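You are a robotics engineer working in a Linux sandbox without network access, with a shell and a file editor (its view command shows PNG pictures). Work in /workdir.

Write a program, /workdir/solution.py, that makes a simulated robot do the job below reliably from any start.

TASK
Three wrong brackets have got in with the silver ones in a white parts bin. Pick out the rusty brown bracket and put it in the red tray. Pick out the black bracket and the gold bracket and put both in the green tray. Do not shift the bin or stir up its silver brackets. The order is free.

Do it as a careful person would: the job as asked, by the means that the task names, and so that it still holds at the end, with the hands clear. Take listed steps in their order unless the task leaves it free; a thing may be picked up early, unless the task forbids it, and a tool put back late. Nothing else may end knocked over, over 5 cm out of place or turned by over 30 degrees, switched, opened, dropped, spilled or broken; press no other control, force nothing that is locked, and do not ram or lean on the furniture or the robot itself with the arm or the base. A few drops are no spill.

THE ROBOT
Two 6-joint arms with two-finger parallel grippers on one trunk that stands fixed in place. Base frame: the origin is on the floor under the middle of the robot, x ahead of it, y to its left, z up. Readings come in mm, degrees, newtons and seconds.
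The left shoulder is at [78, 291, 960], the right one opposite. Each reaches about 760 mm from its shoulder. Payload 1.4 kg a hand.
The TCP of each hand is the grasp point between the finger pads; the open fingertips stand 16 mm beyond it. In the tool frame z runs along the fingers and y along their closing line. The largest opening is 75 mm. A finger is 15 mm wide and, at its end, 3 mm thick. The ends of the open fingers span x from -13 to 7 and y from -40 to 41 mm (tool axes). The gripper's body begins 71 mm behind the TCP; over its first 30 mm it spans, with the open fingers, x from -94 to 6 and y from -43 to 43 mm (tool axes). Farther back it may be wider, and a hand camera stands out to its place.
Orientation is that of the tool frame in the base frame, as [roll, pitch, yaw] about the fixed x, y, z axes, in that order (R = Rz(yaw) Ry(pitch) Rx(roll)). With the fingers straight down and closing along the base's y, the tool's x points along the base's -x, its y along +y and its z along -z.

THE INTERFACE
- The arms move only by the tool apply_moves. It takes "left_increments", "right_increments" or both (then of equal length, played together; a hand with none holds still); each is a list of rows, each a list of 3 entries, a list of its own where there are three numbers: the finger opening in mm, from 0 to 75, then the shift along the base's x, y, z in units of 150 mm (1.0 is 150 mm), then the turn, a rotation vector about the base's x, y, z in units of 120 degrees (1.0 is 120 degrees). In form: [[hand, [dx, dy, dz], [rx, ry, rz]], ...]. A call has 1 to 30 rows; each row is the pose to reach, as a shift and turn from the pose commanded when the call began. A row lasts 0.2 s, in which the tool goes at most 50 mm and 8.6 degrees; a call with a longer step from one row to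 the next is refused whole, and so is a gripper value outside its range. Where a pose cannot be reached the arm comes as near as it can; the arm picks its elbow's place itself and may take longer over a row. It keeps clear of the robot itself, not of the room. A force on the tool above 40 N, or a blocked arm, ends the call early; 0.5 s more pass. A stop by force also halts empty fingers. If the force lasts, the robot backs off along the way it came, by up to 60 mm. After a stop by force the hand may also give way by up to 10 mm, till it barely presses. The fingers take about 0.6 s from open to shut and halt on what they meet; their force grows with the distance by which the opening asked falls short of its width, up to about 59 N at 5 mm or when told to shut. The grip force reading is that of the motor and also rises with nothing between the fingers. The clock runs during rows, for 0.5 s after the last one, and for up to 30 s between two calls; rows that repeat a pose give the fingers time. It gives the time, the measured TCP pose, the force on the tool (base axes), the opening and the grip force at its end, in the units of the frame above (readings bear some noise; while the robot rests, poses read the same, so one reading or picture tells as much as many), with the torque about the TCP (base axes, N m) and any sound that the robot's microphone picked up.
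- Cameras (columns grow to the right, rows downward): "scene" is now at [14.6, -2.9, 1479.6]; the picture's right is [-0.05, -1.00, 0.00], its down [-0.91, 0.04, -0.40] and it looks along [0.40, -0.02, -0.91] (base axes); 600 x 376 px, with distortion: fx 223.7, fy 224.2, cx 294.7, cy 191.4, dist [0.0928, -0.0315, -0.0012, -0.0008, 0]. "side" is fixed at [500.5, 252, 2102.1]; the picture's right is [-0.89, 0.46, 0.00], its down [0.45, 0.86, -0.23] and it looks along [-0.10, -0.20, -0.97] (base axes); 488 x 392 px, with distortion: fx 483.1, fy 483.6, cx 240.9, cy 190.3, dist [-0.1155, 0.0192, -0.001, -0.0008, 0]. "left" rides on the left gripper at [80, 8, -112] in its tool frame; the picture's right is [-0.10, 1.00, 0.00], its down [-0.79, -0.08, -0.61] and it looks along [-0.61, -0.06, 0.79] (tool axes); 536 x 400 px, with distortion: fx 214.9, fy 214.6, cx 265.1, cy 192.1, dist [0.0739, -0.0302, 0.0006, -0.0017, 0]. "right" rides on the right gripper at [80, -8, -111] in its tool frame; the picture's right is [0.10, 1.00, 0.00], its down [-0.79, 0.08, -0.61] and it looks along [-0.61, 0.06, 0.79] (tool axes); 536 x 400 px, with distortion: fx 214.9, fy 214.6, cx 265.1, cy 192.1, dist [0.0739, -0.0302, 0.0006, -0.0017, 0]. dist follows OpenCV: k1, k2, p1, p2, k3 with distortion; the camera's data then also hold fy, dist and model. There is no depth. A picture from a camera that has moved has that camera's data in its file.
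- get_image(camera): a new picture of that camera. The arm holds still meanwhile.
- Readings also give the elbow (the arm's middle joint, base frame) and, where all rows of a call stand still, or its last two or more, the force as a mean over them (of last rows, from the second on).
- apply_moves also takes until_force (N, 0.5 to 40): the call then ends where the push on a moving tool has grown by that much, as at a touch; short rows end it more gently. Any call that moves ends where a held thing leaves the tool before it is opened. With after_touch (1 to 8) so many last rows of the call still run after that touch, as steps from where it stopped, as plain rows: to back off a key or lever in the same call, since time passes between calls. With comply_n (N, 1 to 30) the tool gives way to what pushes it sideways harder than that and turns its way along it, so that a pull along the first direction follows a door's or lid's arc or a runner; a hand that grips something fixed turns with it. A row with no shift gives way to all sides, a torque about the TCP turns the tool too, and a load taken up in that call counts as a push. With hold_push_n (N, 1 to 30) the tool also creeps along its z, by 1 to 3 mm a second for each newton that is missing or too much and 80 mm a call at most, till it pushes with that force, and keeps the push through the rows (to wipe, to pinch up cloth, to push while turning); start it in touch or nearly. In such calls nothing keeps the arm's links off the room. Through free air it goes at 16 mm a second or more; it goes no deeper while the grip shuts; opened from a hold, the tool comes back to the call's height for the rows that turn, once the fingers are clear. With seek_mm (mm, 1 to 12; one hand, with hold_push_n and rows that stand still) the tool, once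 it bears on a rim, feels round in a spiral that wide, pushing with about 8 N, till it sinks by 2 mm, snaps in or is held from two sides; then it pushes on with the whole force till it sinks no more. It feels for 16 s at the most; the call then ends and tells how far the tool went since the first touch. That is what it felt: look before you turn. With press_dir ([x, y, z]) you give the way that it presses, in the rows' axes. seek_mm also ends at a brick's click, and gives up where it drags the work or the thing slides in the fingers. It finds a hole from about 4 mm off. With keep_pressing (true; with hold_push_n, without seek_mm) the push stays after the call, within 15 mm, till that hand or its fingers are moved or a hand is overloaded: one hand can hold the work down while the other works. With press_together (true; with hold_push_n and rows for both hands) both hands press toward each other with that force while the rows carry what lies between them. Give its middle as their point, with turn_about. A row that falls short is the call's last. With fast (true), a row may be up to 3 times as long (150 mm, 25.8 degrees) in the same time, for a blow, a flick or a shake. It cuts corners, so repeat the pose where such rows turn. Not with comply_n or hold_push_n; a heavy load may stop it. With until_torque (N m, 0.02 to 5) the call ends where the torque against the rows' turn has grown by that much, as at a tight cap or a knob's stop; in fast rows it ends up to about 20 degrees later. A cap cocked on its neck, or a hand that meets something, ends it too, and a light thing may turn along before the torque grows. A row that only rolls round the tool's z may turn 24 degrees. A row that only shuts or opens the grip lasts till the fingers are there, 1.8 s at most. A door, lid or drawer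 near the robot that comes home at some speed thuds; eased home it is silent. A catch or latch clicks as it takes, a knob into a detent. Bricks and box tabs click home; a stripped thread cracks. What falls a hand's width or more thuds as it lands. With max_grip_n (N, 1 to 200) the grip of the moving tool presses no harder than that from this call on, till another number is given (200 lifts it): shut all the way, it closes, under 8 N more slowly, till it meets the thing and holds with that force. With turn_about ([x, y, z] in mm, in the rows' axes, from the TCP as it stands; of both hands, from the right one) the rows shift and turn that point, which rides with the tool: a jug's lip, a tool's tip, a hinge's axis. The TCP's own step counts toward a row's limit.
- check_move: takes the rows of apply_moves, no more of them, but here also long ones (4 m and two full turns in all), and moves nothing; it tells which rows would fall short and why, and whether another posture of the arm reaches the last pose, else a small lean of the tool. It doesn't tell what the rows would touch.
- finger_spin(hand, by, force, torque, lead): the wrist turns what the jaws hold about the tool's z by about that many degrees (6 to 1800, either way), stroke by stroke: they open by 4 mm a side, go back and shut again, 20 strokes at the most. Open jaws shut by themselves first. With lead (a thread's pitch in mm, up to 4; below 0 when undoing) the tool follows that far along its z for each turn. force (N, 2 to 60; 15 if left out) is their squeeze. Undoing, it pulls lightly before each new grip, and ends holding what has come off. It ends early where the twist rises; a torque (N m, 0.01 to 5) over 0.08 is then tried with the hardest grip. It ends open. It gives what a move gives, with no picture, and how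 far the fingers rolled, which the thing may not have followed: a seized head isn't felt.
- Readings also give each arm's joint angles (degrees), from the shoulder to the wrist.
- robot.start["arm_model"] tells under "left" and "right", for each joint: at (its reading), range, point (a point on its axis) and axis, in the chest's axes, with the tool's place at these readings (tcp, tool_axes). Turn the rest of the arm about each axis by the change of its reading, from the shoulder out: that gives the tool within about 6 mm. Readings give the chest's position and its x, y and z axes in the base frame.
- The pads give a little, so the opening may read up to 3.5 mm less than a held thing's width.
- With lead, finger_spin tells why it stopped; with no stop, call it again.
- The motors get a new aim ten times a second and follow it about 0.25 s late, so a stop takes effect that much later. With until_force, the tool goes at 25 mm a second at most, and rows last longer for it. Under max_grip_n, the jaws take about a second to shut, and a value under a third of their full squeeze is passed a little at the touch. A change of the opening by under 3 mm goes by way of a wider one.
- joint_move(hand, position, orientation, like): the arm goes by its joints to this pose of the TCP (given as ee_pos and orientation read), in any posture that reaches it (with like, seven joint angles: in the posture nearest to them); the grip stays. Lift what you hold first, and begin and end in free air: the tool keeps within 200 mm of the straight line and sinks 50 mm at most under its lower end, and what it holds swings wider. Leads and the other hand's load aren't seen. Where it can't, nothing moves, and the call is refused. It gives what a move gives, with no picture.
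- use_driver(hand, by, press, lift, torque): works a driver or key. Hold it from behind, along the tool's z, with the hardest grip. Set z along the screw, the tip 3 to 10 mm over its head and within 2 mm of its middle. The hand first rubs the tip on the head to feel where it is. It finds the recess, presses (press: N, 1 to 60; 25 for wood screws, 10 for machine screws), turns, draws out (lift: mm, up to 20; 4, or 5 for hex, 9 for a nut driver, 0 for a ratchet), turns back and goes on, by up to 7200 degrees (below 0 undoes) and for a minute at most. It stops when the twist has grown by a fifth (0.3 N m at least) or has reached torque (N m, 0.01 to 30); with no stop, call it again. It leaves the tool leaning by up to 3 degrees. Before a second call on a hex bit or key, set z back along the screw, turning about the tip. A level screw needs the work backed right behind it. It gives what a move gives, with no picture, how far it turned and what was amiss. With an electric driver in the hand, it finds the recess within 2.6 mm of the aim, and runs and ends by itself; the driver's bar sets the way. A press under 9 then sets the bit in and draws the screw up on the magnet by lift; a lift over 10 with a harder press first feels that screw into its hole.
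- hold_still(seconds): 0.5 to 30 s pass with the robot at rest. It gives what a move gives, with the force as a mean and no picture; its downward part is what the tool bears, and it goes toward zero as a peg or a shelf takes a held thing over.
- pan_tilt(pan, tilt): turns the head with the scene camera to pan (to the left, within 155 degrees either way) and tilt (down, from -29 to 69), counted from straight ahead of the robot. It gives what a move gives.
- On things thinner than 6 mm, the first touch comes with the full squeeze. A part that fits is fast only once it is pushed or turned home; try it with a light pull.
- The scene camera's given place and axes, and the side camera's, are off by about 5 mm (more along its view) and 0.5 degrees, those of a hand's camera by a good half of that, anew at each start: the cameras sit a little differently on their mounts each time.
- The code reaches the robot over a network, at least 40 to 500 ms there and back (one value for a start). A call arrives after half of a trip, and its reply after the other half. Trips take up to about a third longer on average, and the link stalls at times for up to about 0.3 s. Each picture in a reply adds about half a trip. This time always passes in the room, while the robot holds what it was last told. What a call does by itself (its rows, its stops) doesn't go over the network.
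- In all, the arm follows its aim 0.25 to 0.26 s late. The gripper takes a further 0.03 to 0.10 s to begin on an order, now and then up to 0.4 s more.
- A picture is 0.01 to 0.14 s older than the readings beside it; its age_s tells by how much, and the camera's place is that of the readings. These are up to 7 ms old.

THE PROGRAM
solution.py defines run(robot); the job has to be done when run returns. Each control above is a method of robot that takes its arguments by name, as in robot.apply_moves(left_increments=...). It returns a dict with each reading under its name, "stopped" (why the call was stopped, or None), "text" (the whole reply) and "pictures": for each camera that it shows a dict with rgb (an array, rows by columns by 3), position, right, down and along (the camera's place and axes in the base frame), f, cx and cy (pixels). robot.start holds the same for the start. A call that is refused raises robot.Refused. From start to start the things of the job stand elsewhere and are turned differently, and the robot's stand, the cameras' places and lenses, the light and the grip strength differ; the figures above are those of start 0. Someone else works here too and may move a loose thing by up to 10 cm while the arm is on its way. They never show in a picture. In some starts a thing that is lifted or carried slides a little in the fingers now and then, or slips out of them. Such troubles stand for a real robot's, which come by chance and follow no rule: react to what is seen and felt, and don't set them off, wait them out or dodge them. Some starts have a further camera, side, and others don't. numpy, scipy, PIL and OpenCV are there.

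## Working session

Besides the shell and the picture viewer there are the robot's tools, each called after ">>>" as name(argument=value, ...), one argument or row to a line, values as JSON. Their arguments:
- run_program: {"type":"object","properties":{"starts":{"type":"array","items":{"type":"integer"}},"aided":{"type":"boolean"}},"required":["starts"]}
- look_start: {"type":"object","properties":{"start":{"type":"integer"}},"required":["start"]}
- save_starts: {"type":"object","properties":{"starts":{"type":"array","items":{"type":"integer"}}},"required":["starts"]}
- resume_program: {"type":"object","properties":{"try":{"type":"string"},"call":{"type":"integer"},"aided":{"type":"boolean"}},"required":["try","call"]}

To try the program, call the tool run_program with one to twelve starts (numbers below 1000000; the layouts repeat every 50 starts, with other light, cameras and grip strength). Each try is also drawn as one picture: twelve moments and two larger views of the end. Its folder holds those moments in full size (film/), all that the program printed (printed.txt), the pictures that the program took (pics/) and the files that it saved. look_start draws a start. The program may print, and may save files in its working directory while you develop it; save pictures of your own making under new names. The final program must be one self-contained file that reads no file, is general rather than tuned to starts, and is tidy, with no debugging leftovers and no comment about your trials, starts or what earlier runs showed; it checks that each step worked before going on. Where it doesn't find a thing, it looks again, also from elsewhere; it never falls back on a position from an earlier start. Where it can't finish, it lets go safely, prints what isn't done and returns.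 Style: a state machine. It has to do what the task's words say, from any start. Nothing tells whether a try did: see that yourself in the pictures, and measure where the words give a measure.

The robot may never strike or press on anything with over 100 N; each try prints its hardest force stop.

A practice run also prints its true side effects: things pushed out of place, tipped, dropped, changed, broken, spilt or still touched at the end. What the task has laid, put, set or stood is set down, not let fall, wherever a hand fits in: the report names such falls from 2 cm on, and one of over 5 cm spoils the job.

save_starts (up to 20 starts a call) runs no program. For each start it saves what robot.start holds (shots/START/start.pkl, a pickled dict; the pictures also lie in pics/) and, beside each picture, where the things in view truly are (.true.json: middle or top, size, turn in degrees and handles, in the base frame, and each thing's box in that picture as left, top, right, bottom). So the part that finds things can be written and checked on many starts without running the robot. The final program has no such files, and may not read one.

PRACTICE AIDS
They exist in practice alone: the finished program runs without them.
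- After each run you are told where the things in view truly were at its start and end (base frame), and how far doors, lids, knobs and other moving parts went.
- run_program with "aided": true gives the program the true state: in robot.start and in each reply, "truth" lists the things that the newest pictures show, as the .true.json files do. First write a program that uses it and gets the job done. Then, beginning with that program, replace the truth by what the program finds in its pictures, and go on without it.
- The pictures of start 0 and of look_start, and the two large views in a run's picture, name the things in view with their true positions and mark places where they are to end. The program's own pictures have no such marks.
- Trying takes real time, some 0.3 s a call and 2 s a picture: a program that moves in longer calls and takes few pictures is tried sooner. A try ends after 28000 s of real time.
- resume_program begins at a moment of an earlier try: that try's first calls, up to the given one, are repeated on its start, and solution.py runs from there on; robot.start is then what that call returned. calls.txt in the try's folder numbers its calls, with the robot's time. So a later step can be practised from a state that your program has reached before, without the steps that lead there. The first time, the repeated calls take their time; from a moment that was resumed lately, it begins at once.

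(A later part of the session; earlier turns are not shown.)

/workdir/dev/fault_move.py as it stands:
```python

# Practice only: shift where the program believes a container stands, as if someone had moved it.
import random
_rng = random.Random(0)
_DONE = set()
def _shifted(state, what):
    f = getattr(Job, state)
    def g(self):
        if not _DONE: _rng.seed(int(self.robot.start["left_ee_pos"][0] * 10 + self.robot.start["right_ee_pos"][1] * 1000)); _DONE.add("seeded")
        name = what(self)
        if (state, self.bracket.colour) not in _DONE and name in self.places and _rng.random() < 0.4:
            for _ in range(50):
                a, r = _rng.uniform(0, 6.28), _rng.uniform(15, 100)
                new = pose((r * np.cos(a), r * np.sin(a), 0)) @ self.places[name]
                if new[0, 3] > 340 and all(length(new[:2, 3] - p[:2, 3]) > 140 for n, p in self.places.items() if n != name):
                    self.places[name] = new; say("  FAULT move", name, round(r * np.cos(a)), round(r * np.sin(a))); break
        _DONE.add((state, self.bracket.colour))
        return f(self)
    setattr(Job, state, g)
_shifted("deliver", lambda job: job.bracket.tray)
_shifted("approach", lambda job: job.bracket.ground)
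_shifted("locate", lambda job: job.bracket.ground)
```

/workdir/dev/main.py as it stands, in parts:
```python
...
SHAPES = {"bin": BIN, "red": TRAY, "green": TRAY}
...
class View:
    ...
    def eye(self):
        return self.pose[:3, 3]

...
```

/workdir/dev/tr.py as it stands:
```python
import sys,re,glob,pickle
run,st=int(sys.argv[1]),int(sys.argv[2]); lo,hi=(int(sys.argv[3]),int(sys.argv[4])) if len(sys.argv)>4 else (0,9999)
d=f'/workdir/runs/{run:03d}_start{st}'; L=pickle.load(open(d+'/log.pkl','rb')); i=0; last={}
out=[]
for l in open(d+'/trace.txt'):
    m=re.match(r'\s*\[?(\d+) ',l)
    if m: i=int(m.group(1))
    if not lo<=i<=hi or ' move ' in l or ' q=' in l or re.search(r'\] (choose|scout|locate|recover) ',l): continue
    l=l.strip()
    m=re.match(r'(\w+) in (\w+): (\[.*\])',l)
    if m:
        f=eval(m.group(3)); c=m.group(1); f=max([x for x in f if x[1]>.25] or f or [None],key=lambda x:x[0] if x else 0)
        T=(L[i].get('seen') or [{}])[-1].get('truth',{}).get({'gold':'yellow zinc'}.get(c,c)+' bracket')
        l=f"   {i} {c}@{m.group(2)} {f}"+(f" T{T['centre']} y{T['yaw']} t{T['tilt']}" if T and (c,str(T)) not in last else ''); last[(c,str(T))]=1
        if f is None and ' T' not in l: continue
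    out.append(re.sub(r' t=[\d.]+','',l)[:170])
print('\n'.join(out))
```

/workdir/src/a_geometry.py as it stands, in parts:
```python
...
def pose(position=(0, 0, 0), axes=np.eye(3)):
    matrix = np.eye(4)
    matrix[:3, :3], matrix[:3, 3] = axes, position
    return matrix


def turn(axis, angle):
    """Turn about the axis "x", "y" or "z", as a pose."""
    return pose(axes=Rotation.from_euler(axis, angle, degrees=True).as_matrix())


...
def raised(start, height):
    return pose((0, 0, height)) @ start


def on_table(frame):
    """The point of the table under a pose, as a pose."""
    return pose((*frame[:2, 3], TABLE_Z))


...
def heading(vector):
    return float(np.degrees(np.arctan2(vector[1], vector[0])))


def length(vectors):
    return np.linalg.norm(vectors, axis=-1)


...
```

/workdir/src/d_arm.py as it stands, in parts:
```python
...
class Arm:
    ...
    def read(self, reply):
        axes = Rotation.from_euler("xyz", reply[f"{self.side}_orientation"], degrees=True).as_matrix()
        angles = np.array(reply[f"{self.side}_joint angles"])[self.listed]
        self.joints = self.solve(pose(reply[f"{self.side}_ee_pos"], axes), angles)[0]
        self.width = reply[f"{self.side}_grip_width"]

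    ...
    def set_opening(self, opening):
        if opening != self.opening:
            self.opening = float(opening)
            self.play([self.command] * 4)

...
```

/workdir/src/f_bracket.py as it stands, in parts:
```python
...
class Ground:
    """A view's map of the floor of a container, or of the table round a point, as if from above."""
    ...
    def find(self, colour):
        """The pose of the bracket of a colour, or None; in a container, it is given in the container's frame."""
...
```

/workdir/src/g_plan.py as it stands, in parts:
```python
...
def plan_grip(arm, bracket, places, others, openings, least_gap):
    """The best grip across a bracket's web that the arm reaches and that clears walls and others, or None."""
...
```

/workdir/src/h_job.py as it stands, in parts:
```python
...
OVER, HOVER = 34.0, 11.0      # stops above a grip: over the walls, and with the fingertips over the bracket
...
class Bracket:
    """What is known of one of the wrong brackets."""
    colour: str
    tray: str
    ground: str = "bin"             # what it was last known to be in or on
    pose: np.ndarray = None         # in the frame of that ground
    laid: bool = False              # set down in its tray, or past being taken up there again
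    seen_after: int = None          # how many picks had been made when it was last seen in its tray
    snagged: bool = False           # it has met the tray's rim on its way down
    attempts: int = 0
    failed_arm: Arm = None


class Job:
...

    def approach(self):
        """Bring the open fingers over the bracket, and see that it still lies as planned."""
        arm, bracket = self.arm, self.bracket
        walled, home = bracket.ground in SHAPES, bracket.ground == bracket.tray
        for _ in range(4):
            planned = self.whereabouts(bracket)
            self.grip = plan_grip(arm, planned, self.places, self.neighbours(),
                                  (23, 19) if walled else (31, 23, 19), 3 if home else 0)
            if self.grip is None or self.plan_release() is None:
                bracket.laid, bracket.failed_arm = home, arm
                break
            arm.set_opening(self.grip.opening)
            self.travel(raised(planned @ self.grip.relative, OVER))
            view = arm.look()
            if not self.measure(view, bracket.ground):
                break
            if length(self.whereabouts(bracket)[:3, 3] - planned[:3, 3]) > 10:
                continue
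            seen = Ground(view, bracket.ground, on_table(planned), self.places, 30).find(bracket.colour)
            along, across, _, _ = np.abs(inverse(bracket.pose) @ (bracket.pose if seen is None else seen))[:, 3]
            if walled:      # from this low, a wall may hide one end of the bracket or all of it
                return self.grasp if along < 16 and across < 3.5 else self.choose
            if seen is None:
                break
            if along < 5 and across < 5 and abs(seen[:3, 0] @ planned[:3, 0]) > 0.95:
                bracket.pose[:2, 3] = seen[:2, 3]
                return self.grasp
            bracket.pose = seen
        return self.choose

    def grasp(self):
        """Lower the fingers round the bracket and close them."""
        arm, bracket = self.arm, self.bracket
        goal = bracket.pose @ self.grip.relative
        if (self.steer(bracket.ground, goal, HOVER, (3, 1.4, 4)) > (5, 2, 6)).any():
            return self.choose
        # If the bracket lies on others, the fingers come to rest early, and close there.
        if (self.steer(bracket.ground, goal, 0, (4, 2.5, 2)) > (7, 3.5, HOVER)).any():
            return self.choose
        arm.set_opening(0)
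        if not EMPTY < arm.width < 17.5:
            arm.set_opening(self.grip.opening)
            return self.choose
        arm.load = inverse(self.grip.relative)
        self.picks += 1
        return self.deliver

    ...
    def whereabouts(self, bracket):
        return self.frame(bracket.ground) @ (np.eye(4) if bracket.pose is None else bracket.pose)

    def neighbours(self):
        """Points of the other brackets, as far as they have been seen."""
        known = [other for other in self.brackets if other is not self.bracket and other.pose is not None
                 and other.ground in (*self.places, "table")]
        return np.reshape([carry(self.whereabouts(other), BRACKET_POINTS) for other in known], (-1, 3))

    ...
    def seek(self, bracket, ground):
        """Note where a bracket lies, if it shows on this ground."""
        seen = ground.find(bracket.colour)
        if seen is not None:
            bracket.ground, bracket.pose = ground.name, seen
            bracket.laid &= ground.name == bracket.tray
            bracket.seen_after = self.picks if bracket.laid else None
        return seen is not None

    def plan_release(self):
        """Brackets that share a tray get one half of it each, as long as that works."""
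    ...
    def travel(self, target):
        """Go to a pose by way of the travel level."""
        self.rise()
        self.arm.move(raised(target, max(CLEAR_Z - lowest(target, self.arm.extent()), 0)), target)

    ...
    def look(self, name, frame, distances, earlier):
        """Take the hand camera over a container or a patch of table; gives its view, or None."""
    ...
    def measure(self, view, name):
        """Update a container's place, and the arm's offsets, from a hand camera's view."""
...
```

>>> run_program(
  starts=[21,23,24,25,26,27],
  aided=true,
)

```text
start 21: the program ran to its end; ended at 287 s after 139 calls; force stops 0; side effects: none; picture: runs/016_start21/film.png
truly, at the start (base frame, mm): black bracket middle [426.0, 20.0, 824.0], turned 0.0 degrees; pass tray middle [359.0, 172.0, 794.0], turned -30.0 degrees; yellow zinc bracket middle [426.0, -7.0, 824.0], turned 0.0 degrees; rusty bracket middle [426.0, 47.0, 824.0], turned 0.0 degrees; reject tray middle [432.0, -196.0, 794.0], turned -37.0 degrees; steel bracket middle [474.0, 57.0, 824.0], turned -179.0 degrees; steel bracket middle [474.0, -19.0, 826.0], turned -13.0 degrees; steel bracket middle [478.0, 41.0, 824.0], turned 177.0 degrees; steel bracket middle [473.0, -2.0, 829.0], turned 153.0 degrees; steel bracket middle [472.0, 1.0, 829.0], turned 153.0 degrees; white parts bin middle [450.0, 20.0, 813.0], turned -90.0 degrees; steel bracket middle [467.0, 12.0, 824.0], turned 117.0 degrees; steel bracket middle [475.0, 12.0, 827.0], turned 165.0 degrees; steel bracket middle [485.0, 26.0, 826.0], turned -93.0 degrees; steel bracket middle [492.0, 3.0, 831.0], turned 85.0 degrees; steel bracket middle [621.0, 274.0, 784.0], turned -26.0 degrees
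truly, at the end (base frame, mm): black bracket middle [343.0, 183.0, 788.0], turned 52.0 degrees; pass tray middle [359.0, 172.0, 794.0], turned -30.0 degrees; yellow zinc bracket middle [378.0, 163.0, 788.0], turned 50.0 degrees; rusty bracket middle [429.0, -198.0, 788.0], turned 46.0 degrees; reject tray middle [432.0, -196.0, 794.0], turned -37.0 degrees; steel bracket middle [474.0, 57.0, 825.0], turned -179.0 degrees; steel bracket middle [621.0, 340.0, 783.0], turned 8.0 degrees; steel bracket middle [478.0, 41.0, 824.0], turned 177.0 degrees; steel bracket middle [621.0, 274.0, 784.0], turned -26.0 degrees; white parts bin middle [450.0, 20.0, 813.0], turned -90.0 degrees; steel bracket middle [485.0, 26.0, 826.0], turned -93.0 degrees; steel bracket middle [474.0, -19.0, 826.0], turned -13.0 degrees; steel bracket middle [467.0, 11.0, 824.0], turned 118.0 degrees; steel bracket middle [475.0, 12.0, 827.0], turned 165.0 degrees; steel bracket middle [472.0, 0.0, 829.0], turned 153.0 degrees; pocket tray middle [632.0, 480.0, 784.0], turned -90.0 degrees
truly, parts that move: lamp button slides from 0 (shut) to 2 (open) mm: -0 at the start, -0 to -0 on the way, -0 at the end
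140 calls; {'survey': 1, 'approach': 6, 'grasp': 6, 'deliver': 6, 'recover': 3}

start 23: the program ran to its end; ended at 279 s after 122 calls; force stops 0; side effects: none; picture: runs/016_start23/film.png
truly, at the start (base frame, mm): black bracket middle [426.0, 20.0, 824.0], turned 0.0 degrees; pass tray middle [397.0, 228.0, 794.0], turned -6.0 degrees; yellow zinc bracket middle [426.0, -7.0, 824.0], turned 0.0 degrees; rusty bracket middle [426.0, 47.0, 824.0], turned 0.0 degrees; reject tray middle [434.0, -147.0, 794.0], turned -172.0 degrees; steel bracket middle [474.0, 57.0, 824.0], turned -179.0 degrees; steel bracket middle [478.0, 41.0, 824.0], turned 177.0 degrees; white parts bin middle [450.0, 20.0, 813.0], turned -90.0 degrees; steel bracket middle [467.0, 12.0, 824.0], turned 117.0 degrees; steel bracket middle [475.0, 12.0, 827.0], turned 165.0 degrees; steel bracket middle [474.0, -19.0, 826.0], turned -13.0 degrees; steel bracket middle [485.0, 26.0, 826.0], turned -93.0 degrees; steel bracket middle [472.0, 1.0, 829.0], turned 153.0 degrees; steel bracket middle [473.0, -2.0, 829.0], turned 153.0 degrees; steel bracket middle [492.0, 3.0, 831.0], turned 85.0 degrees; steel bracket middle [621.0, 274.0, 784.0], turned -26.0 degrees
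truly, at the end (base frame, mm): black bracket middle [416.0, 240.0, 789.0], turned -85.0 degrees; pass tray middle [397.0, 228.0, 794.0], turned -6.0 degrees; yellow zinc bracket middle [417.0, 216.0, 789.0], turned -91.0 degrees; rusty bracket middle [435.0, -147.0, 788.0], turned 24.0 degrees; reject tray middle [434.0, -147.0, 794.0], turned -172.0 degrees; steel bracket middle [474.0, 57.0, 824.0], turned -179.0 degrees; steel bracket middle [474.0, -19.0, 826.0], turned -13.0 degrees; steel bracket middle [478.0, 41.0, 825.0], turned 177.0 degrees; steel bracket middle [621.0, 340.0, 783.0], turned 8.0 degrees; steel bracket middle [473.0, -2.0, 829.0], turned 151.0 degrees; steel bracket middle [472.0, 2.0, 829.0], turned 151.0 degrees; steel bracket middle [621.0, 274.0, 784.0], turned -26.0 degrees; white parts bin middle [450.0, 20.0, 813.0], turned -90.0 degrees; steel bracket middle [485.0, 26.0, 826.0], turned -93.0 degrees; steel bracket middle [467.0, 13.0, 824.0], turned 114.0 degrees; steel bracket middle [492.0, 3.0, 831.0], turned 85.0 degrees
truly, parts that move: right cupboard left door turns from 0 (shut) to 100 (open) degrees: 0 at the start, 0 to 0 on the way, 0 at the end
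123 calls; {'survey': 1, 'approach': 5, 'grasp': 4, 'deliver': 4, 'recover': 2}

start 24: the program ran to its end; ended at 303 s after 131 calls; force stops 0; side effects: none; picture: runs/016_start24/film.png
truly, at the start (base frame, mm): black bracket middle [426.0, 20.0, 824.0], turned 0.0 degrees; pass tray middle [342.0, 258.0, 794.0], turned -173.0 degrees; yellow zinc bracket middle [426.0, -7.0, 824.0], turned 0.0 degrees; rusty bracket middle [426.0, 47.0, 824.0], turned 0.0 degrees; reject tray middle [566.0, -203.0, 794.0], turned -7.0 degrees; steel bracket middle [474.0, 57.0, 824.0], turned -179.0 degrees; steel bracket middle [474.0, -19.0, 826.0], turned -13.0 degrees; steel bracket middle [473.0, -2.0, 829.0], turned 153.0 degrees; steel bracket middle [472.0, 1.0, 829.0], turned 153.0 degrees; steel bracket middle [478.0, 41.0, 824.0], turned 177.0 degrees; steel bracket middle [477.0, -18.0, 824.0], turned -11.0 degrees; steel bracket middle [467.0, 12.0, 824.0], turned 117.0 degrees; white parts bin middle [450.0, 20.0, 813.0], turned -90.0 degrees; steel bracket middle [475.0, 12.0, 827.0], turned 165.0 degrees; steel bracket middle [485.0, 26.0, 826.0], turned -93.0 degrees; steel bracket middle [492.0, 3.0, 831.0], turned 85.0 degrees
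truly, at the end (base frame, mm): black bracket middle [364.0, 259.0, 788.0], turned -79.0 degrees; pass tray middle [342.0, 258.0, 794.0], turned -174.0 degrees; yellow zinc bracket middle [320.0, 255.0, 788.0], turned -69.0 degrees; rusty bracket middle [451.0, 13.0, 828.0], turned -5.0 degrees; reject tray middle [566.0, -203.0, 794.0], turned -7.0 degrees; steel bracket middle [474.0, 57.0, 824.0], turned -179.0 degrees; steel bracket middle [478.0, 41.0, 824.0], turned 177.0 degrees; steel bracket middle [474.0, -19.0, 826.0], turned -13.0 degrees; steel bracket middle [621.0, 340.0, 783.0], turned 8.0 degrees; steel bracket middle [477.0, -18.0, 824.0], turned -11.0 degrees; steel bracket middle [621.0, 274.0, 784.0], turned -26.0 degrees; steel bracket middle [473.0, -2.0, 829.0], turned 155.0 degrees; white parts bin middle [450.0, 20.0, 813.0], turned -90.0 degrees; steel bracket middle [472.0, 0.0, 829.0], turned 155.0 degrees; steel bracket middle [485.0, 26.0, 826.0], turned -93.0 degrees; steel bracket middle [467.0, 12.0, 824.0], turned 118.0 degrees
truly, parts that move: lamp button slides from 0 (shut) to 2 (open) mm: -0 at the start, -0 to -0 on the way, -0 at the end
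Not done: the rusty bracket was not seen in the red tray.
132 calls; {'survey': 1, 'approach': 12, 'grasp': 5, 'deliver': 5, 'recover': 3}

start 25: the program ran to its end; ended at 425 s after 162 calls; force stops 0; side effects: none; picture: runs/016_start25/film.png
truly, at the start (base frame, mm): black bracket middle [426.0, 20.0, 824.0], turned 0.0 degrees; pass tray middle [355.0, 175.0, 794.0], turned 18.0 degrees; yellow zinc bracket middle [426.0, -7.0, 824.0], turned 0.0 degrees; rusty bracket middle [426.0, 47.0, 824.0], turned 0.0 degrees; reject tray middle [504.0, -188.0, 794.0], turned -56.0 degrees; steel bracket middle [474.0, 57.0, 824.0], turned -179.0 degrees; steel bracket middle [478.0, 41.0, 824.0], turned 177.0 degrees; white parts bin middle [450.0, 20.0, 813.0], turned -90.0 degrees; steel bracket middle [467.0, 12.0, 824.0], turned 117.0 degrees; steel bracket middle [475.0, 12.0, 827.0], turned 165.0 degrees; steel bracket middle [485.0, 26.0, 826.0], turned -93.0 degrees; steel bracket middle [472.0, 1.0, 829.0], turned 153.0 degrees; steel bracket middle [474.0, -19.0, 826.0], turned -13.0 degrees; steel bracket middle [477.0, -18.0, 824.0], turned -11.0 degrees; steel bracket middle [492.0, 3.0, 831.0], turned 85.0 degrees; steel bracket middle [621.0, 274.0, 784.0], turned -26.0 degrees
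truly, at the end (base frame, mm): black bracket middle [377.0, 179.0, 788.0], turned -67.0 degrees; pass tray middle [355.0, 178.0, 794.0], turned 18.0 degrees; yellow zinc bracket middle [338.0, 175.0, 789.0], turned -98.0 degrees; rusty bracket middle [501.0, -190.0, 788.0], turned 11.0 degrees; reject tray middle [504.0, -188.0, 794.0], turned -56.0 degrees; steel bracket middle [474.0, 57.0, 824.0], turned -179.0 degrees; steel bracket middle [474.0, -19.0, 826.0], turned -13.0 degrees; steel bracket middle [478.0, 41.0, 824.0], turned 177.0 degrees; steel bracket middle [477.0, -18.0, 824.0], turned -11.0 degrees; steel bracket middle [621.0, 340.0, 783.0], turned 8.0 degrees; steel bracket middle [473.0, -2.0, 829.0], turned 153.0 degrees; white parts bin middle [450.0, 20.0, 813.0], turned -90.0 degrees; steel bracket middle [472.0, 1.0, 829.0], turned 153.0 degrees; steel bracket middle [485.0, 26.0, 826.0], turned -93.0 degrees; steel bracket middle [621.0, 274.0, 784.0], turned -26.0 degrees; steel bracket middle [467.0, 12.0, 824.0], turned 118.0 degrees
163 calls; {'survey': 1, 'approach': 8, 'grasp': 7, 'deliver': 6, 'recover': 3}

start 26: the program ran to its end; ended at 288 s after 122 calls; force stops 0; side effects: none; picture: runs/016_start26/film.png
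truly, at the start (base frame, mm): black bracket middle [426.0, 70.0, 824.0], turned 0.0 degrees; pass tray middle [406.0, 311.0, 794.0], turned 53.0 degrees; yellow zinc bracket middle [426.0, 43.0, 824.0], turned 0.0 degrees; rusty bracket middle [426.0, 97.0, 824.0], turned 0.0 degrees; reject tray middle [360.0, -89.0, 794.0], turned -164.0 degrees; steel bracket middle [474.0, 107.0, 824.0], turned -179.0 degrees; steel bracket middle [478.0, 91.0, 824.0], turned 177.0 degrees; white parts bin middle [450.0, 70.0, 813.0], turned -90.0 degrees; steel bracket middle [467.0, 62.0, 824.0], turned 117.0 degrees; steel bracket middle [475.0, 62.0, 827.0], turned 165.0 degrees; steel bracket middle [472.0, 51.0, 829.0], turned 153.0 degrees; steel bracket middle [485.0, 76.0, 826.0], turned -93.0 degrees; steel bracket middle [473.0, 48.0, 829.0], turned 153.0 degrees; steel bracket middle [492.0, 53.0, 831.0], turned 85.0 degrees; steel bracket middle [474.0, 31.0, 826.0], turned -13.0 degrees; steel bracket middle [477.0, 32.0, 824.0], turned -11.0 degrees
truly, at the end (base frame, mm): black bracket middle [393.0, 294.0, 788.0], turned -12.0 degrees; pass tray middle [406.0, 311.0, 794.0], turned 53.0 degrees; yellow zinc bracket middle [420.0, 327.0, 789.0], turned -25.0 degrees; rusty bracket middle [363.0, -86.0, 788.0], turned -143.0 degrees; reject tray middle [363.0, -86.0, 794.0], turned -164.0 degrees; steel bracket middle [474.0, 107.0, 824.0], turned -179.0 degrees; steel bracket middle [478.0, 91.0, 824.0], turned 177.0 degrees; white parts bin middle [450.0, 70.0, 813.0], turned -90.0 degrees; steel bracket middle [485.0, 76.0, 826.0], turned -93.0 degrees; steel bracket middle [467.0, 62.0, 824.0], turned 118.0 degrees; steel bracket middle [475.0,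 62.0, 827.0], turned 165.0 degrees; steel bracket middle [472.0, 51.0, 829.0], turned 153.0 degrees; steel bracket middle [621.0, 390.0, 783.0], turned 8.0 degrees; steel bracket middle [621.0, 324.0, 784.0], turned -26.0 degrees; steel bracket middle [473.0, 48.0, 829.0], turned 153.0 degrees; steel bracket middle [492.0, 53.0, 831.0], turned 86.0 degrees
123 calls; {'survey': 1, 'approach': 6, 'grasp': 6, 'deliver': 6, 'recover': 3}

start 27: the program ran to its end; ended at 277 s after 133 calls; force stops 0; side effects: none; picture: runs/016_start27/film.png
truly, at the start (base frame, mm): black bracket middle [476.0, 70.0, 824.0], turned 0.0 degrees; pass tray middle [413.0, 273.0, 794.0], turned -130.0 degrees; yellow zinc bracket middle [476.0, 43.0, 824.0], turned 0.0 degrees; rusty bracket middle [476.0, 97.0, 824.0], turned 0.0 degrees; reject tray middle [459.0, -188.0, 794.0], turned -166.0 degrees; steel bracket middle [524.0, 107.0, 824.0], turned -179.0 degrees; white parts bin middle [500.0, 70.0, 813.0], turned -90.0 degrees; steel bracket middle [528.0, 91.0, 824.0], turned 177.0 degrees; steel bracket middle [517.0, 62.0, 824.0], turned 117.0 degrees; steel bracket middle [525.0, 62.0, 827.0], turned 165.0 degrees; steel bracket middle [522.0, 51.0, 829.0], turned 153.0 degrees; steel bracket middle [523.0, 48.0, 829.0], turned 153.0 degrees; steel bracket middle [535.0, 76.0, 826.0], turned -93.0 degrees; steel bracket middle [524.0, 31.0, 826.0], turned -13.0 degrees; steel bracket middle [527.0, 32.0, 824.0], turned -11.0 degrees; steel bracket middle [542.0, 53.0, 831.0], turned 85.0 degrees
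truly, at the end (base frame, mm): black bracket middle [400.0, 257.0, 788.0], turned -49.0 degrees; pass tray middle [413.0, 273.0, 794.0], turned -130.0 degrees; yellow zinc bracket middle [428.0, 287.0, 788.0], turned 6.0 degrees; rusty bracket middle [462.0, -186.0, 789.0], turned 19.0 degrees; reject tray middle [459.0, -188.0, 794.0], turned -166.0 degrees; steel bracket middle [524.0, 107.0, 824.0], turned -179.0 degrees; steel bracket middle [528.0, 91.0, 824.0], turned 177.0 degrees; white parts bin middle [500.0, 70.0, 813.0], turned -90.0 degrees; steel bracket middle [535.0, 76.0, 826.0], turned -93.0 degrees; steel bracket middle [517.0, 62.0, 824.0], turned 118.0 degrees; steel bracket middle [525.0, 62.0, 827.0], turned 165.0 degrees; steel bracket middle [522.0, 51.0, 829.0], turned 153.0 degrees; steel bracket middle [523.0, 48.0, 829.0], turned 153.0 degrees
truly, parts that move: lamp button slides from 0 (shut) to 2 (open) mm: -0 at the start, -0 to -0 on the way, -0 at the end
134 calls; {'survey': 1, 'approach': 6, 'grasp': 6, 'deliver': 6, 'recover': 3}
```

```bash
cd /workdir/dev; export OMP_NUM_THREADS=1 OPENBLAS_NUM_THREADS=1; python tr.py 16 24 0 62; echo; python tr.py 16 26 18 50;  echo; python tr.py 16 25 50 165 | grep -v "@"
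```

```text
[1] survey None None w=None
   11 gold@bin (784, 0.78, [-24.2, -27.2, -21.5], 0, 1.0) T[426.0, -7.0, 824.0] y0.0 t0
   11 black@bin (493, 0.48, [-24.2, -0.2, -21.5], 0, 1.0) T[426.0, 20.0, 824.0] y0.0 t0
   11 rusty@bin (709, 0.67, [-23.5, 27.5, -21.5], -4, 1.0) T[426.0, 47.0, 824.0] y0.0 t0
[12] approach rusty right w=23.2
   13 rusty@bin (639, 0.59, [-25.0, 26.8, -21.5], 2, 1.0)
[14] grasp rusty right w=23.2
steer bin 11.0 True [ 0.3 -0.5 -1.4 -0.2  0.0 -0.2]
steer bin 0 True [ 0.6  0.0  0.2 -0.2  0.0  0.1]
[19] deliver rusty right w=13.1
FAULT drop rusty row 4 of 19
   23 gold@bin (756, 0.75, [-24.2, -27.2, -21.5], 0, 1.0)
   23 black@bin (476, 0.44, [-25.0, -0.2, -21.5], 0, 1.0)
   23 rusty@bin (734, 0.85, [17.0, -0.2, -21.9], 2, 0.9) T[459.0, 13.0, 836.0] y2.0 t23
[24] approach rusty right w=22.9
   25 rusty@bin (729, 0.94, [17.8, -7.0, -21.5], 180, 1.0)
   28 gold@bin (673, 0.64, [-25.8, -27.2, -21.5], 0, 1.0)
   28 black@bin (552, 0.53, [-23.5, -0.2, -21.5], -4, 1.0)
   28 rusty@bin (737, 0.85, [17.0, -0.2, -21.9], 2, 0.9)
[29] approach rusty right w=22.9
   30 rusty@bin (727, 0.96, [17.8, -7.0, -21.5], 180, 1.0)
   33 gold@bin (742, 0.74, [-24.2, -27.2, -21.5], 0, 1.0)
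   33 black@bin (535, 0.51, [-23.5, -0.2, -21.5], -2, 1.0)
   33 rusty@bin (734, 0.85, [17.0, -0.2, -21.9], 2, 0.9)
[34] approach rusty right w=22.9
   35 rusty@bin (727, 0.9, [17.0, -7.0, -21.5], -178, 1.0)
   38 gold@bin (720, 0.71, [-25.0, -27.2, -21.5], 0, 1.0)
   38 black@bin (614, 0.59, [-24.2, -0.2, -21.5], 0, 1.0)
   38 rusty@bin (737, 0.85, [17.0, -0.2, -21.9], 2, 0.9)
[39] approach rusty right w=22.9
   40 rusty@bin (720, 0.94, [17.8, -7.0, -21.5], 180, 1.0)
   43 gold@bin (677, 0.65, [-25.8, -27.2, -21.5], 0, 1.0)
   43 black@bin (482, 0.47, [-24.2, -1.0, -21.5], -6, 1.0)
   43 rusty@bin (736, 0.86, [17.0, -0.2, -21.9], 2, 0.9)
[44] approach rusty right w=22.9
   45 rusty@bin (719, 0.94, [17.8, -7.0, -21.5], 180, 1.0)
   48 gold@bin (656, 0.63, [-25.8, -27.2, -21.5], 0, 1.0)
   48 black@bin (500, 0.49, [-25.0, -0.2, -21.5], -2, 1.0)
   48 rusty@bin (726, 0.86, [17.0, -0.2, -21.9], 2, 0.9)
[49] approach rusty right w=22.9
   50 rusty@bin (722, 0.96, [18.5, -7.0, -21.5], -178, 1.0)
   53 gold@bin (770, 0.77, [-24.2, -27.2, -21.5], 0, 1.0)
   53 black@bin (550, 0.53, [-23.5, -0.2, -21.5], 0, 1.0)
   53 rusty@bin (741, 0.86, [17.0, -0.2, -21.9], 2, 0.9)
[54] approach rusty right w=22.9
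   55 rusty@bin (723, 0.96, [17.8, -7.0, -21.5], 180, 1.0)

[19] deliver rusty left w=13.1
FAULT drop rusty row 12 of 17
   29 rusty@red (645, 0.72, [5.8, -10.0, -19.5], -66, 1.0) T[368.0, -96.0, 788.0] y-50.0 t0
[30] approach rusty right w=23.1
   31 rusty@red (395, 0.54, [7.2, -12.2, -19.5], -66, 1.0)
[32] grasp rusty right w=23.1
steer red 11.0 True [ 0.1 -1.1 -0.9 -0.5  0.1  0.3]
steer red 0 True [-0.4  0.1 -0.8  0.2  0.1  0.2]
[37] deliver rusty right w=13.2
steer red 34.0 True [-1.1 -0.4 -1.1  0.4  0.0  0.1]
[43] set_down rusty right w=13.2
   49 rusty@red (545, 0.65, [-1.0, -1.0, -19.5], -158, 1.0) T[363.0, -86.0, 788.0] y-143.0 t0

[53] approach gold left w=22.3
[55] grasp gold left w=22.3
steer bin 11.0 True [-1.5  1.1 -4.0  0.6  0.4  0.2]
steer bin 0 True [-0.4 -1.0 -0.3 -0.0  0.1 -0.4]
[60] deliver gold left w=13.7
FAULT drop gold row 8 of 22
[65] approach gold left w=22.8
[80] approach gold right w=23.3
[83] grasp gold right w=18.5
steer table 11.0 False [ 3.0  3.6  7.5  1.1 -0.8  0.1]
[101] approach gold right w=23.5
[108] grasp gold right w=18.5
steer table 11.0 True [-1.8 -0.7 -0.7 -0.1  0.1  0.2]
steer table 0 True [-0.6 -1.8 -1.2 -0.5  0.4  0.1]
[111] deliver gold right w=13.4
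steer green 34.0 True [ 1.6 -2.1 -3.5 -0.9  0.4  0.2]
[115] set_down gold right w=13.4
[127] approach black left w=22.8
[129] grasp black left w=22.8
steer bin 11.0 True [-1.2 -1.1  1.9 -0.1  0.1 -0.4]
steer bin 0 True [-0.3  0.8  0.2  0.1 -0.0 -0.0]
[134] deliver black left w=13.3
FAULT drop black row 8 of 22
[139] approach black left w=22.8
[142] grasp black left w=31.3
steer table 11.0 True [ 0.8 -0.7  0.3 -0.1  0.1  0.1]
steer table 0 True [ 0.7 -0.8 -0.5  0.1 -0.0 -0.2]
[145] deliver black left w=12.8
steer green 34.0 True [-2.3  1.0 -1.2  0.1 -0.8  0.4]
[151] set_down black left w=12.8
[162] finish rusty right w=23.2
```

```bash
cd /workdir; python - <<'EOF'
def sub(path, old, new, n=1):
    s=open(path).read(); assert s.count(old)==n,(path,old,s.count(old)); open(path,'w').write(s.replace(old,new))
def between(path, a, b, new):
    s=open(path).read(); i=s.index(a); j=s.index(b,i) if b else len(s); open(path,'w').write(s[:i]+new+s[j:])
f='src/f_bracket.py'
s=open(f).read().rstrip('\n')+'''


def perch(*sightings):
    """The pose of a bracket that lies on others, from two eyes and where each put it on the floor; or None."""
    heights = np.arange(22)[:, None]
    first, second = (seen[:3, 3] + (eye - seen[:3, 3]) * heights / (eye[2] - seen[2, 3]) for eye, seen in sightings)
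    misses = length(first - second)
    return pose(second[misses.argmin()], sightings[0][1][:3, :3]) if misses.min() < 4 else None

'''
open(f,'w').write(s)
f='src/h_job.py'
between(f,'    def approach(self):','    def grasp(self):','''    def approach(self):
        """Bring the open fingers over the bracket, and see that it still lies as planned."""
        arm, bracket = self.arm, self.bracket
        walled, home = bracket.ground in SHAPES, bracket.ground == bracket.tray
        for _ in range(4):
            planned = self.whereabouts(bracket)
            self.grip = plan_grip(arm, planned, self.places, self.neighbours(),
                                  (23, 19) if walled else (31, 23, 19), 3 if home else 0)
            if self.grip is None or self.plan_release() is None:
                bracket.laid, bracket.failed_arm = home, arm
                break
            arm.set_opening(self.grip.opening)
            self.travel(raised(planned @ self.grip.relative, OVER))
            view = arm.look()
            if not self.measure(view, bracket.ground):
                break
            if length(self.whereabouts(bracket)[:3, 3] - planned[:3, 3]) > 10:
                continue
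            ground = Ground(view, bracket.ground, on_table(planned), self.places, 30)
            seen = ground.find(bracket.colour)
            if seen is None:        # from this low, a wall may hide one end of the bracket or all of it
                return self.grasp if walled else self.choose
            shift = (seen - bracket.pose)[:3, 3] @ turn("z", heading(bracket.pose[:3, 0]))[:3, :3]
            if walled and (np.abs(shift[:2]) < (16, 3.5)).all():
                return self.grasp
            if not walled and length(shift) < 6 and abs(seen[:3, 0] @ planned[:3, 0]) > 0.95:
                bracket.pose[:2, 3] = seen[:2, 3]
                return self.grasp
            corrected = perch((bracket.eye, bracket.pose), (ground.eye, seen)) if walled else seen
            if corrected is None:
                break
            bracket.pose = corrected
        return self.choose

''')
sub(f,'''            bracket.ground, bracket.pose = ground.name, seen
''','''            bracket.ground, bracket.pose, bracket.eye = ground.name, seen, ground.eye
''')
sub(f,'''    laid: bool''','''    eye: np.ndarray = None          # from where it was seen there
    laid: bool''')
EOF
./build.sh dev dev/fault_move.py
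```

```text
1406 solution.py
```

>>> run_program(
  starts=[29,30,31,32,33,34],
)

```text
start 29: the program ran to its end; ended at 183 s after 89 calls; force stops 0; side effects: none; picture: runs/017_start29/film.png
truly, at the start (base frame, mm): black bracket middle [426.0, 20.0, 824.0], turned 0.0 degrees; pass tray middle [478.0, 270.0, 794.0], turned 98.0 degrees; yellow zinc bracket middle [426.0, -7.0, 824.0], turned 0.0 degrees; rusty bracket middle [426.0, 47.0, 824.0], turned 0.0 degrees; reject tray middle [392.0, -160.0, 794.0], turned 70.0 degrees; steel bracket middle [474.0, -19.0, 826.0], turned -13.0 degrees; steel bracket middle [474.0, 57.0, 824.0], turned -179.0 degrees; steel bracket middle [467.0, 12.0, 824.0], turned 117.0 degrees; steel bracket middle [475.0, 12.0, 827.0], turned 165.0 degrees; steel bracket middle [478.0, 41.0, 824.0], turned 177.0 degrees; steel bracket middle [492.0, 3.0, 831.0], turned 85.0 degrees; white parts bin middle [450.0, 20.0, 813.0], turned -90.0 degrees; steel bracket middle [485.0, 26.0, 826.0], turned -93.0 degrees; steel bracket middle [621.0, 274.0, 784.0], turned -26.0 degrees; steel bracket middle [621.0, 340.0, 783.0], turned 8.0 degrees; steel bracket middle [675.0, 200.0, 784.0], turned -85.0 degrees
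truly, at the end (base frame, mm): black bracket middle [477.0, 291.0, 788.0], turned 13.0 degrees; pass tray middle [478.0, 270.0, 794.0], turned 98.0 degrees; yellow zinc bracket middle [480.0, 250.0, 788.0], turned 7.0 degrees; rusty bracket middle [393.0, -161.0, 788.0], turned 22.0 degrees; reject tray middle [392.0, -160.0, 794.0], turned 70.0 degrees; steel bracket middle [474.0, 57.0, 824.0], turned -179.0 degrees; steel bracket middle [474.0, -19.0, 826.0], turned -13.0 degrees; steel bracket middle [621.0, 340.0, 783.0], turned 8.0 degrees; steel bracket middle [478.0, 41.0, 824.0], turned 177.0 degrees; steel bracket middle [473.0, -2.0, 829.0], turned 153.0 degrees; steel bracket middle [621.0, 274.0, 784.0], turned -26.0 degrees; steel bracket middle [472.0, 1.0, 829.0], turned 153.0 degrees; steel bracket middle [467.0, 12.0, 824.0], turned 118.0 degrees; steel bracket middle [492.0, 3.0, 831.0], turned 86.0 degrees; white parts bin middle [450.0, 20.0, 813.0], turned -90.0 degrees; steel bracket middle [485.0, 26.0, 826.0], turned -93.0 degrees
truly, parts that move: right cupboard left door turns from 0 (shut) to 100 (open) degrees: 0 at the start, 0 to 0 on the way, 0 at the end; lamp button slides from 0 (shut) to 2 (open) mm: -0 at the start, -0 to -0 on the way, -0 at the end
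90 calls; {'survey': 1, 'approach': 3, 'grasp': 3, 'deliver': 3}

start 30: the program ran to its end; ended at 261 s after 114 calls; force stops 0; side effects: none; picture: runs/017_start30/film.png
truly, at the start (base frame, mm): black bracket middle [426.0, 20.0, 824.0], turned 0.0 degrees; pass tray middle [386.0, 165.0, 794.0], turned -67.0 degrees; yellow zinc bracket middle [426.0, -7.0, 824.0], turned 0.0 degrees; rusty bracket middle [426.0, 47.0, 824.0], turned 0.0 degrees; reject tray middle [393.0, -242.0, 794.0], turned 100.0 degrees; steel bracket middle [474.0, -19.0, 826.0], turned -13.0 degrees; steel bracket middle [477.0, -18.0, 824.0], turned -11.0 degrees; steel bracket middle [473.0, -2.0, 829.0], turned 153.0 degrees; steel bracket middle [472.0, 1.0, 829.0], turned 153.0 degrees; steel bracket middle [474.0, 57.0, 824.0], turned -179.0 degrees; white parts bin middle [450.0, 20.0, 813.0], turned -90.0 degrees; steel bracket middle [467.0, 12.0, 824.0], turned 117.0 degrees; steel bracket middle [478.0, 41.0, 824.0], turned 177.0 degrees; steel bracket middle [475.0, 12.0, 827.0], turned 165.0 degrees; steel bracket middle [492.0, 3.0, 831.0], turned 85.0 degrees; steel bracket middle [485.0, 26.0, 826.0], turned -93.0 degrees
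truly, at the end (base frame, mm): black bracket middle [396.0, 146.0, 788.0], turned -23.0 degrees; pass tray middle [386.0, 165.0, 794.0], turned -67.0 degrees; yellow zinc bracket middle [380.0, 184.0, 788.0], turned 26.0 degrees; rusty bracket middle [395.0, -243.0, 788.0], turned 8.0 degrees; reject tray middle [393.0, -242.0, 794.0], turned 100.0 degrees; steel bracket middle [474.0, 57.0, 824.0], turned -179.0 degrees; steel bracket middle [478.0, 41.0, 824.0], turned 177.0 degrees; steel bracket middle [621.0, 340.0, 783.0], turned 8.0 degrees; steel bracket middle [474.0, -19.0, 826.0], turned -13.0 degrees; steel bracket middle [477.0, -18.0, 824.0], turned -11.0 degrees; steel bracket middle [621.0, 274.0, 784.0], turned -26.0 degrees; lamp button middle [646.0, -426.0, 802.0], slid to -0.0 (shut 0.0, open 2.0); steel bracket middle [473.0, -2.0, 829.0], turned 153.0 degrees; white parts bin middle [450.0, 20.0, 813.0], turned -90.0 degrees; steel bracket middle [472.0, 0.0, 829.0], turned 153.0 degrees; steel bracket middle [485.0, 26.0, 826.0], turned -93.0 degrees
truly, parts that move: lamp button slides from 0 (shut) to 2 (open) mm: -0 at the start, -0 to -0 on the way, -0 at the end
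115 calls; {'survey': 1, 'approach': 4, 'grasp': 4, 'deliver': 4, 'put_back': 1}

start 31: the program ran to its end; ended at 216 s after 97 calls; force stops 0; side effects: none; picture: runs/017_start31/film.png
truly, at the start (base frame, mm): black bracket middle [426.0, 20.0, 824.0], turned 0.0 degrees; pass tray middle [512.0, 217.0, 794.0], turned -52.0 degrees; yellow zinc bracket middle [426.0, -7.0, 824.0], turned 0.0 degrees; rusty bracket middle [426.0, 47.0, 824.0], turned 0.0 degrees; reject tray middle [380.0, -209.0, 794.0], turned -64.0 degrees; steel bracket middle [474.0, 57.0, 824.0], turned -179.0 degrees; steel bracket middle [478.0, 41.0, 824.0], turned 177.0 degrees; white parts bin middle [450.0, 20.0, 813.0], turned -90.0 degrees; steel bracket middle [467.0, 12.0, 824.0], turned 117.0 degrees; steel bracket middle [475.0, 12.0, 827.0], turned 165.0 degrees; steel bracket middle [485.0, 26.0, 826.0], turned -93.0 degrees; steel bracket middle [472.0, 1.0, 829.0], turned 153.0 degrees; steel bracket middle [473.0, -2.0, 829.0], turned 153.0 degrees; steel bracket middle [492.0, 3.0, 831.0], turned 85.0 degrees; steel bracket middle [474.0, -19.0, 826.0], turned -13.0 degrees; steel bracket middle [477.0, -18.0, 824.0], turned -11.0 degrees
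truly, at the end (base frame, mm): black bracket middle [500.0, 235.0, 788.0], turned 38.0 degrees; pass tray middle [512.0, 217.0, 794.0], turned -52.0 degrees; yellow zinc bracket middle [525.0, 202.0, 788.0], turned 35.0 degrees; rusty bracket middle [382.0, -209.0, 788.0], turned 15.0 degrees; reject tray middle [380.0, -209.0, 794.0], turned -64.0 degrees; steel bracket middle [474.0, 57.0, 824.0], turned -179.0 degrees; steel bracket middle [621.0, 340.0, 783.0], turned 8.0 degrees; steel bracket middle [478.0, 41.0, 824.0], turned 177.0 degrees; steel bracket middle [621.0, 274.0, 784.0], turned -26.0 degrees; steel bracket middle [474.0, -19.0, 826.0], turned -13.0 degrees; steel bracket middle [477.0, -18.0, 824.0], turned -11.0 degrees; white parts bin middle [450.0, 20.0, 813.0], turned -90.0 degrees; steel bracket middle [485.0, 26.0, 826.0], turned -93.0 degrees; steel bracket middle [473.0, -2.0, 829.0], turned 153.0 degrees; steel bracket middle [472.0, 0.0, 829.0], turned 153.0 degrees; steel bracket middle [467.0, 12.0, 824.0], turned 118.0 degrees
98 calls; {'survey': 1, 'approach': 3, 'grasp': 3, 'deliver': 3}

start 32: the program ran to its end; ended at 228 s after 93 calls; force stops 0; side effects: none; picture: runs/017_start32/film.png
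truly, at the start (base frame, mm): black bracket middle [426.0, -30.0, 824.0], turned 0.0 degrees; pass tray middle [507.0, 190.0, 794.0], turned 115.0 degrees; yellow zinc bracket middle [426.0, -57.0, 824.0], turned 0.0 degrees; rusty bracket middle [426.0, -3.0, 824.0], turned 0.0 degrees; reject tray middle [370.0, -204.0, 794.0], turned 108.0 degrees; steel bracket middle [474.0, -69.0, 826.0], turned -13.0 degrees; steel bracket middle [474.0, 7.0, 824.0], turned -179.0 degrees; steel bracket middle [473.0, -52.0, 829.0], turned 153.0 degrees; steel bracket middle [472.0, -49.0, 829.0], turned 153.0 degrees; steel bracket middle [467.0, -38.0, 824.0], turned 117.0 degrees; steel bracket middle [478.0, -9.0, 824.0], turned 177.0 degrees; steel bracket middle [475.0, -38.0, 827.0], turned 165.0 degrees; white parts bin middle [450.0, -30.0, 813.0], turned -90.0 degrees; steel bracket middle [492.0, -47.0, 831.0], turned 85.0 degrees; steel bracket middle [485.0, -24.0, 826.0], turned -93.0 degrees; steel bracket middle [621.0, 224.0, 784.0], turned -26.0 degrees
truly, at the end (base frame, mm): black bracket middle [499.0, 209.0, 788.0], turned 35.0 degrees; pass tray middle [507.0, 190.0, 794.0], turned 115.0 degrees; yellow zinc bracket middle [520.0, 173.0, 788.0], turned 14.0 degrees; rusty bracket middle [371.0, -203.0, 788.0], turned 15.0 degrees; reject tray middle [370.0, -204.0, 794.0], turned 108.0 degrees; steel bracket middle [474.0, -69.0, 826.0], turned -13.0 degrees; steel bracket middle [473.0, -52.0, 829.0], turned 153.0 degrees; steel bracket middle [472.0, -49.0, 829.0], turned 153.0 degrees; steel bracket middle [621.0, 290.0, 783.0], turned 8.0 degrees; steel bracket middle [474.0, 7.0, 824.0], turned -179.0 degrees; steel bracket middle [467.0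, -38.0, 824.0], turned 118.0 degrees; steel bracket middle [475.0, -38.0, 827.0], turned 165.0 degrees; steel bracket middle [492.0, -47.0, 831.0], turned 86.0 degrees; steel bracket middle [621.0, 224.0, 784.0], turned -26.0 degrees; white parts bin middle [450.0, -30.0, 813.0], turned -90.0 degrees; pocket tray middle [632.0, 430.0, 784.0], turned -90.0 degrees
truly, parts that move: lamp button slides from 0 (shut) to 2 (open) mm: -0 at the start, -0 to -0 on the way, -0 at the end
94 calls; {'survey': 1, 'approach': 3, 'grasp': 3, 'deliver': 3}

start 33: the program ran to its end; ended at 198 s after 86 calls; force stops 0; side effects: none; picture: runs/017_start33/film.png
truly, at the start (base frame, mm): black bracket middle [376.0, 20.0, 824.0], turned 0.0 degrees; pass tray middle [431.0, 298.0, 794.0], turned 38.0 degrees; yellow zinc bracket middle [376.0, -7.0, 824.0], turned 0.0 degrees; rusty bracket middle [376.0, 47.0, 824.0], turned 0.0 degrees; reject tray middle [489.0, -203.0, 794.0], turned 1.0 degrees; steel bracket middle [424.0, 57.0, 824.0], turned -179.0 degrees; steel bracket middle [428.0, 41.0, 824.0], turned 177.0 degrees; steel bracket middle [424.0, -19.0, 826.0], turned -13.0 degrees; steel bracket middle [423.0, -2.0, 829.0], turned 153.0 degrees; steel bracket middle [422.0, 1.0, 829.0], turned 153.0 degrees; steel bracket middle [417.0, 12.0, 824.0], turned 117.0 degrees; steel bracket middle [435.0, 26.0, 826.0], turned -93.0 degrees; steel bracket middle [425.0, 12.0, 827.0], turned 165.0 degrees; steel bracket middle [427.0, -18.0, 824.0], turned -11.0 degrees; white parts bin middle [400.0, 20.0, 813.0], turned -90.0 degrees; steel bracket middle [442.0, 3.0, 831.0], turned 85.0 degrees
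truly, at the end (base frame, mm): black bracket middle [415.0, 286.0, 788.0], turned -63.0 degrees; pass tray middle [431.0, 298.0, 794.0], turned 38.0 degrees; yellow zinc bracket middle [448.0, 306.0, 788.0], turned -49.0 degrees; rusty bracket middle [490.0, -203.0, 788.0], turned 13.0 degrees; reject tray middle [489.0, -203.0, 794.0], turned 1.0 degrees; steel bracket middle [424.0, 57.0, 824.0], turned -179.0 degrees; steel bracket middle [571.0, 340.0, 783.0], turned 8.0 degrees; steel bracket middle [571.0, 274.0, 784.0], turned -26.0 degrees; steel bracket middle [428.0, 41.0, 824.0], turned 177.0 degrees; steel bracket middle [424.0, -19.0, 826.0], turned -13.0 degrees; steel bracket middle [423.0, -2.0, 829.0], turned 153.0 degrees; steel bracket middle [435.0, 26.0, 826.0], turned -93.0 degrees; steel bracket middle [422.0, 1.0, 829.0], turned 153.0 degrees; white parts bin middle [400.0, 20.0, 813.0], turned -90.0 degrees; pocket tray middle [582.0, 480.0, 784.0], turned -90.0 degrees; steel bracket middle [417.0, 12.0, 824.0], turned 118.0 degrees
truly, parts that move: lamp button slides from 0 (shut) to 2 (open) mm: -0 at the start, -0 to -0 on the way, -0 at the end
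87 calls; {'survey': 1, 'approach': 3, 'grasp': 3, 'deliver': 3}

start 34: the program ran to its end; ended at 249 s after 115 calls; force stops 0; side effects: none; picture: runs/017_start34/film.png
truly, at the start (base frame, mm): black bracket middle [476.0, -30.0, 824.0], turned 0.0 degrees; pass tray middle [522.0, 152.0, 794.0], turned -146.0 degrees; yellow zinc bracket middle [476.0, -57.0, 824.0], turned 0.0 degrees; rusty bracket middle [476.0, -3.0, 824.0], turned 0.0 degrees; reject tray middle [496.0, -262.0, 794.0], turned -62.0 degrees; steel bracket middle [524.0, 7.0, 824.0], turned -179.0 degrees; steel bracket middle [528.0, -9.0, 824.0], turned 177.0 degrees; white parts bin middle [500.0, -30.0, 813.0], turned -90.0 degrees; steel bracket middle [517.0, -38.0, 824.0], turned 117.0 degrees; steel bracket middle [525.0, -38.0, 827.0], turned 165.0 degrees; steel bracket middle [535.0, -24.0, 826.0], turned -93.0 degrees; steel bracket middle [522.0, -49.0, 829.0], turned 153.0 degrees; steel bracket middle [523.0, -52.0, 829.0], turned 153.0 degrees; steel bracket middle [542.0, -47.0, 831.0], turned 85.0 degrees; steel bracket middle [524.0, -69.0, 826.0], turned -13.0 degrees; steel bracket middle [527.0, -68.0, 824.0], turned -11.0 degrees
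truly, at the end (base frame, mm): black bracket middle [503.0, 140.0, 788.0], turned -64.0 degrees; pass tray middle [522.0, 152.0, 794.0], turned -146.0 degrees; yellow zinc bracket middle [540.0, 162.0, 788.0], turned -44.0 degrees; rusty bracket middle [498.0, -263.0, 788.0], turned 3.0 degrees; reject tray middle [496.0, -262.0, 794.0], turned -62.0 degrees; steel bracket middle [524.0, -69.0, 826.0], turned -13.0 degrees; steel bracket middle [527.0, -68.0, 824.0], turned -11.0 degrees; steel bracket middle [523.0, -52.0, 829.0], turned 153.0 degrees; steel bracket middle [522.0, -49.0, 829.0], turned 153.0 degrees; steel bracket middle [517.0, -38.0, 824.0], turned 118.0 degrees; steel bracket middle [525.0, -38.0, 827.0], turned 165.0 degrees; steel bracket middle [542.0, -47.0, 831.0], turned 86.0 degrees; white parts bin middle [500.0, -30.0, 813.0], turned -90.0 degrees
116 calls; {'survey': 1, 'approach': 4, 'grasp': 3, 'deliver': 3}
```

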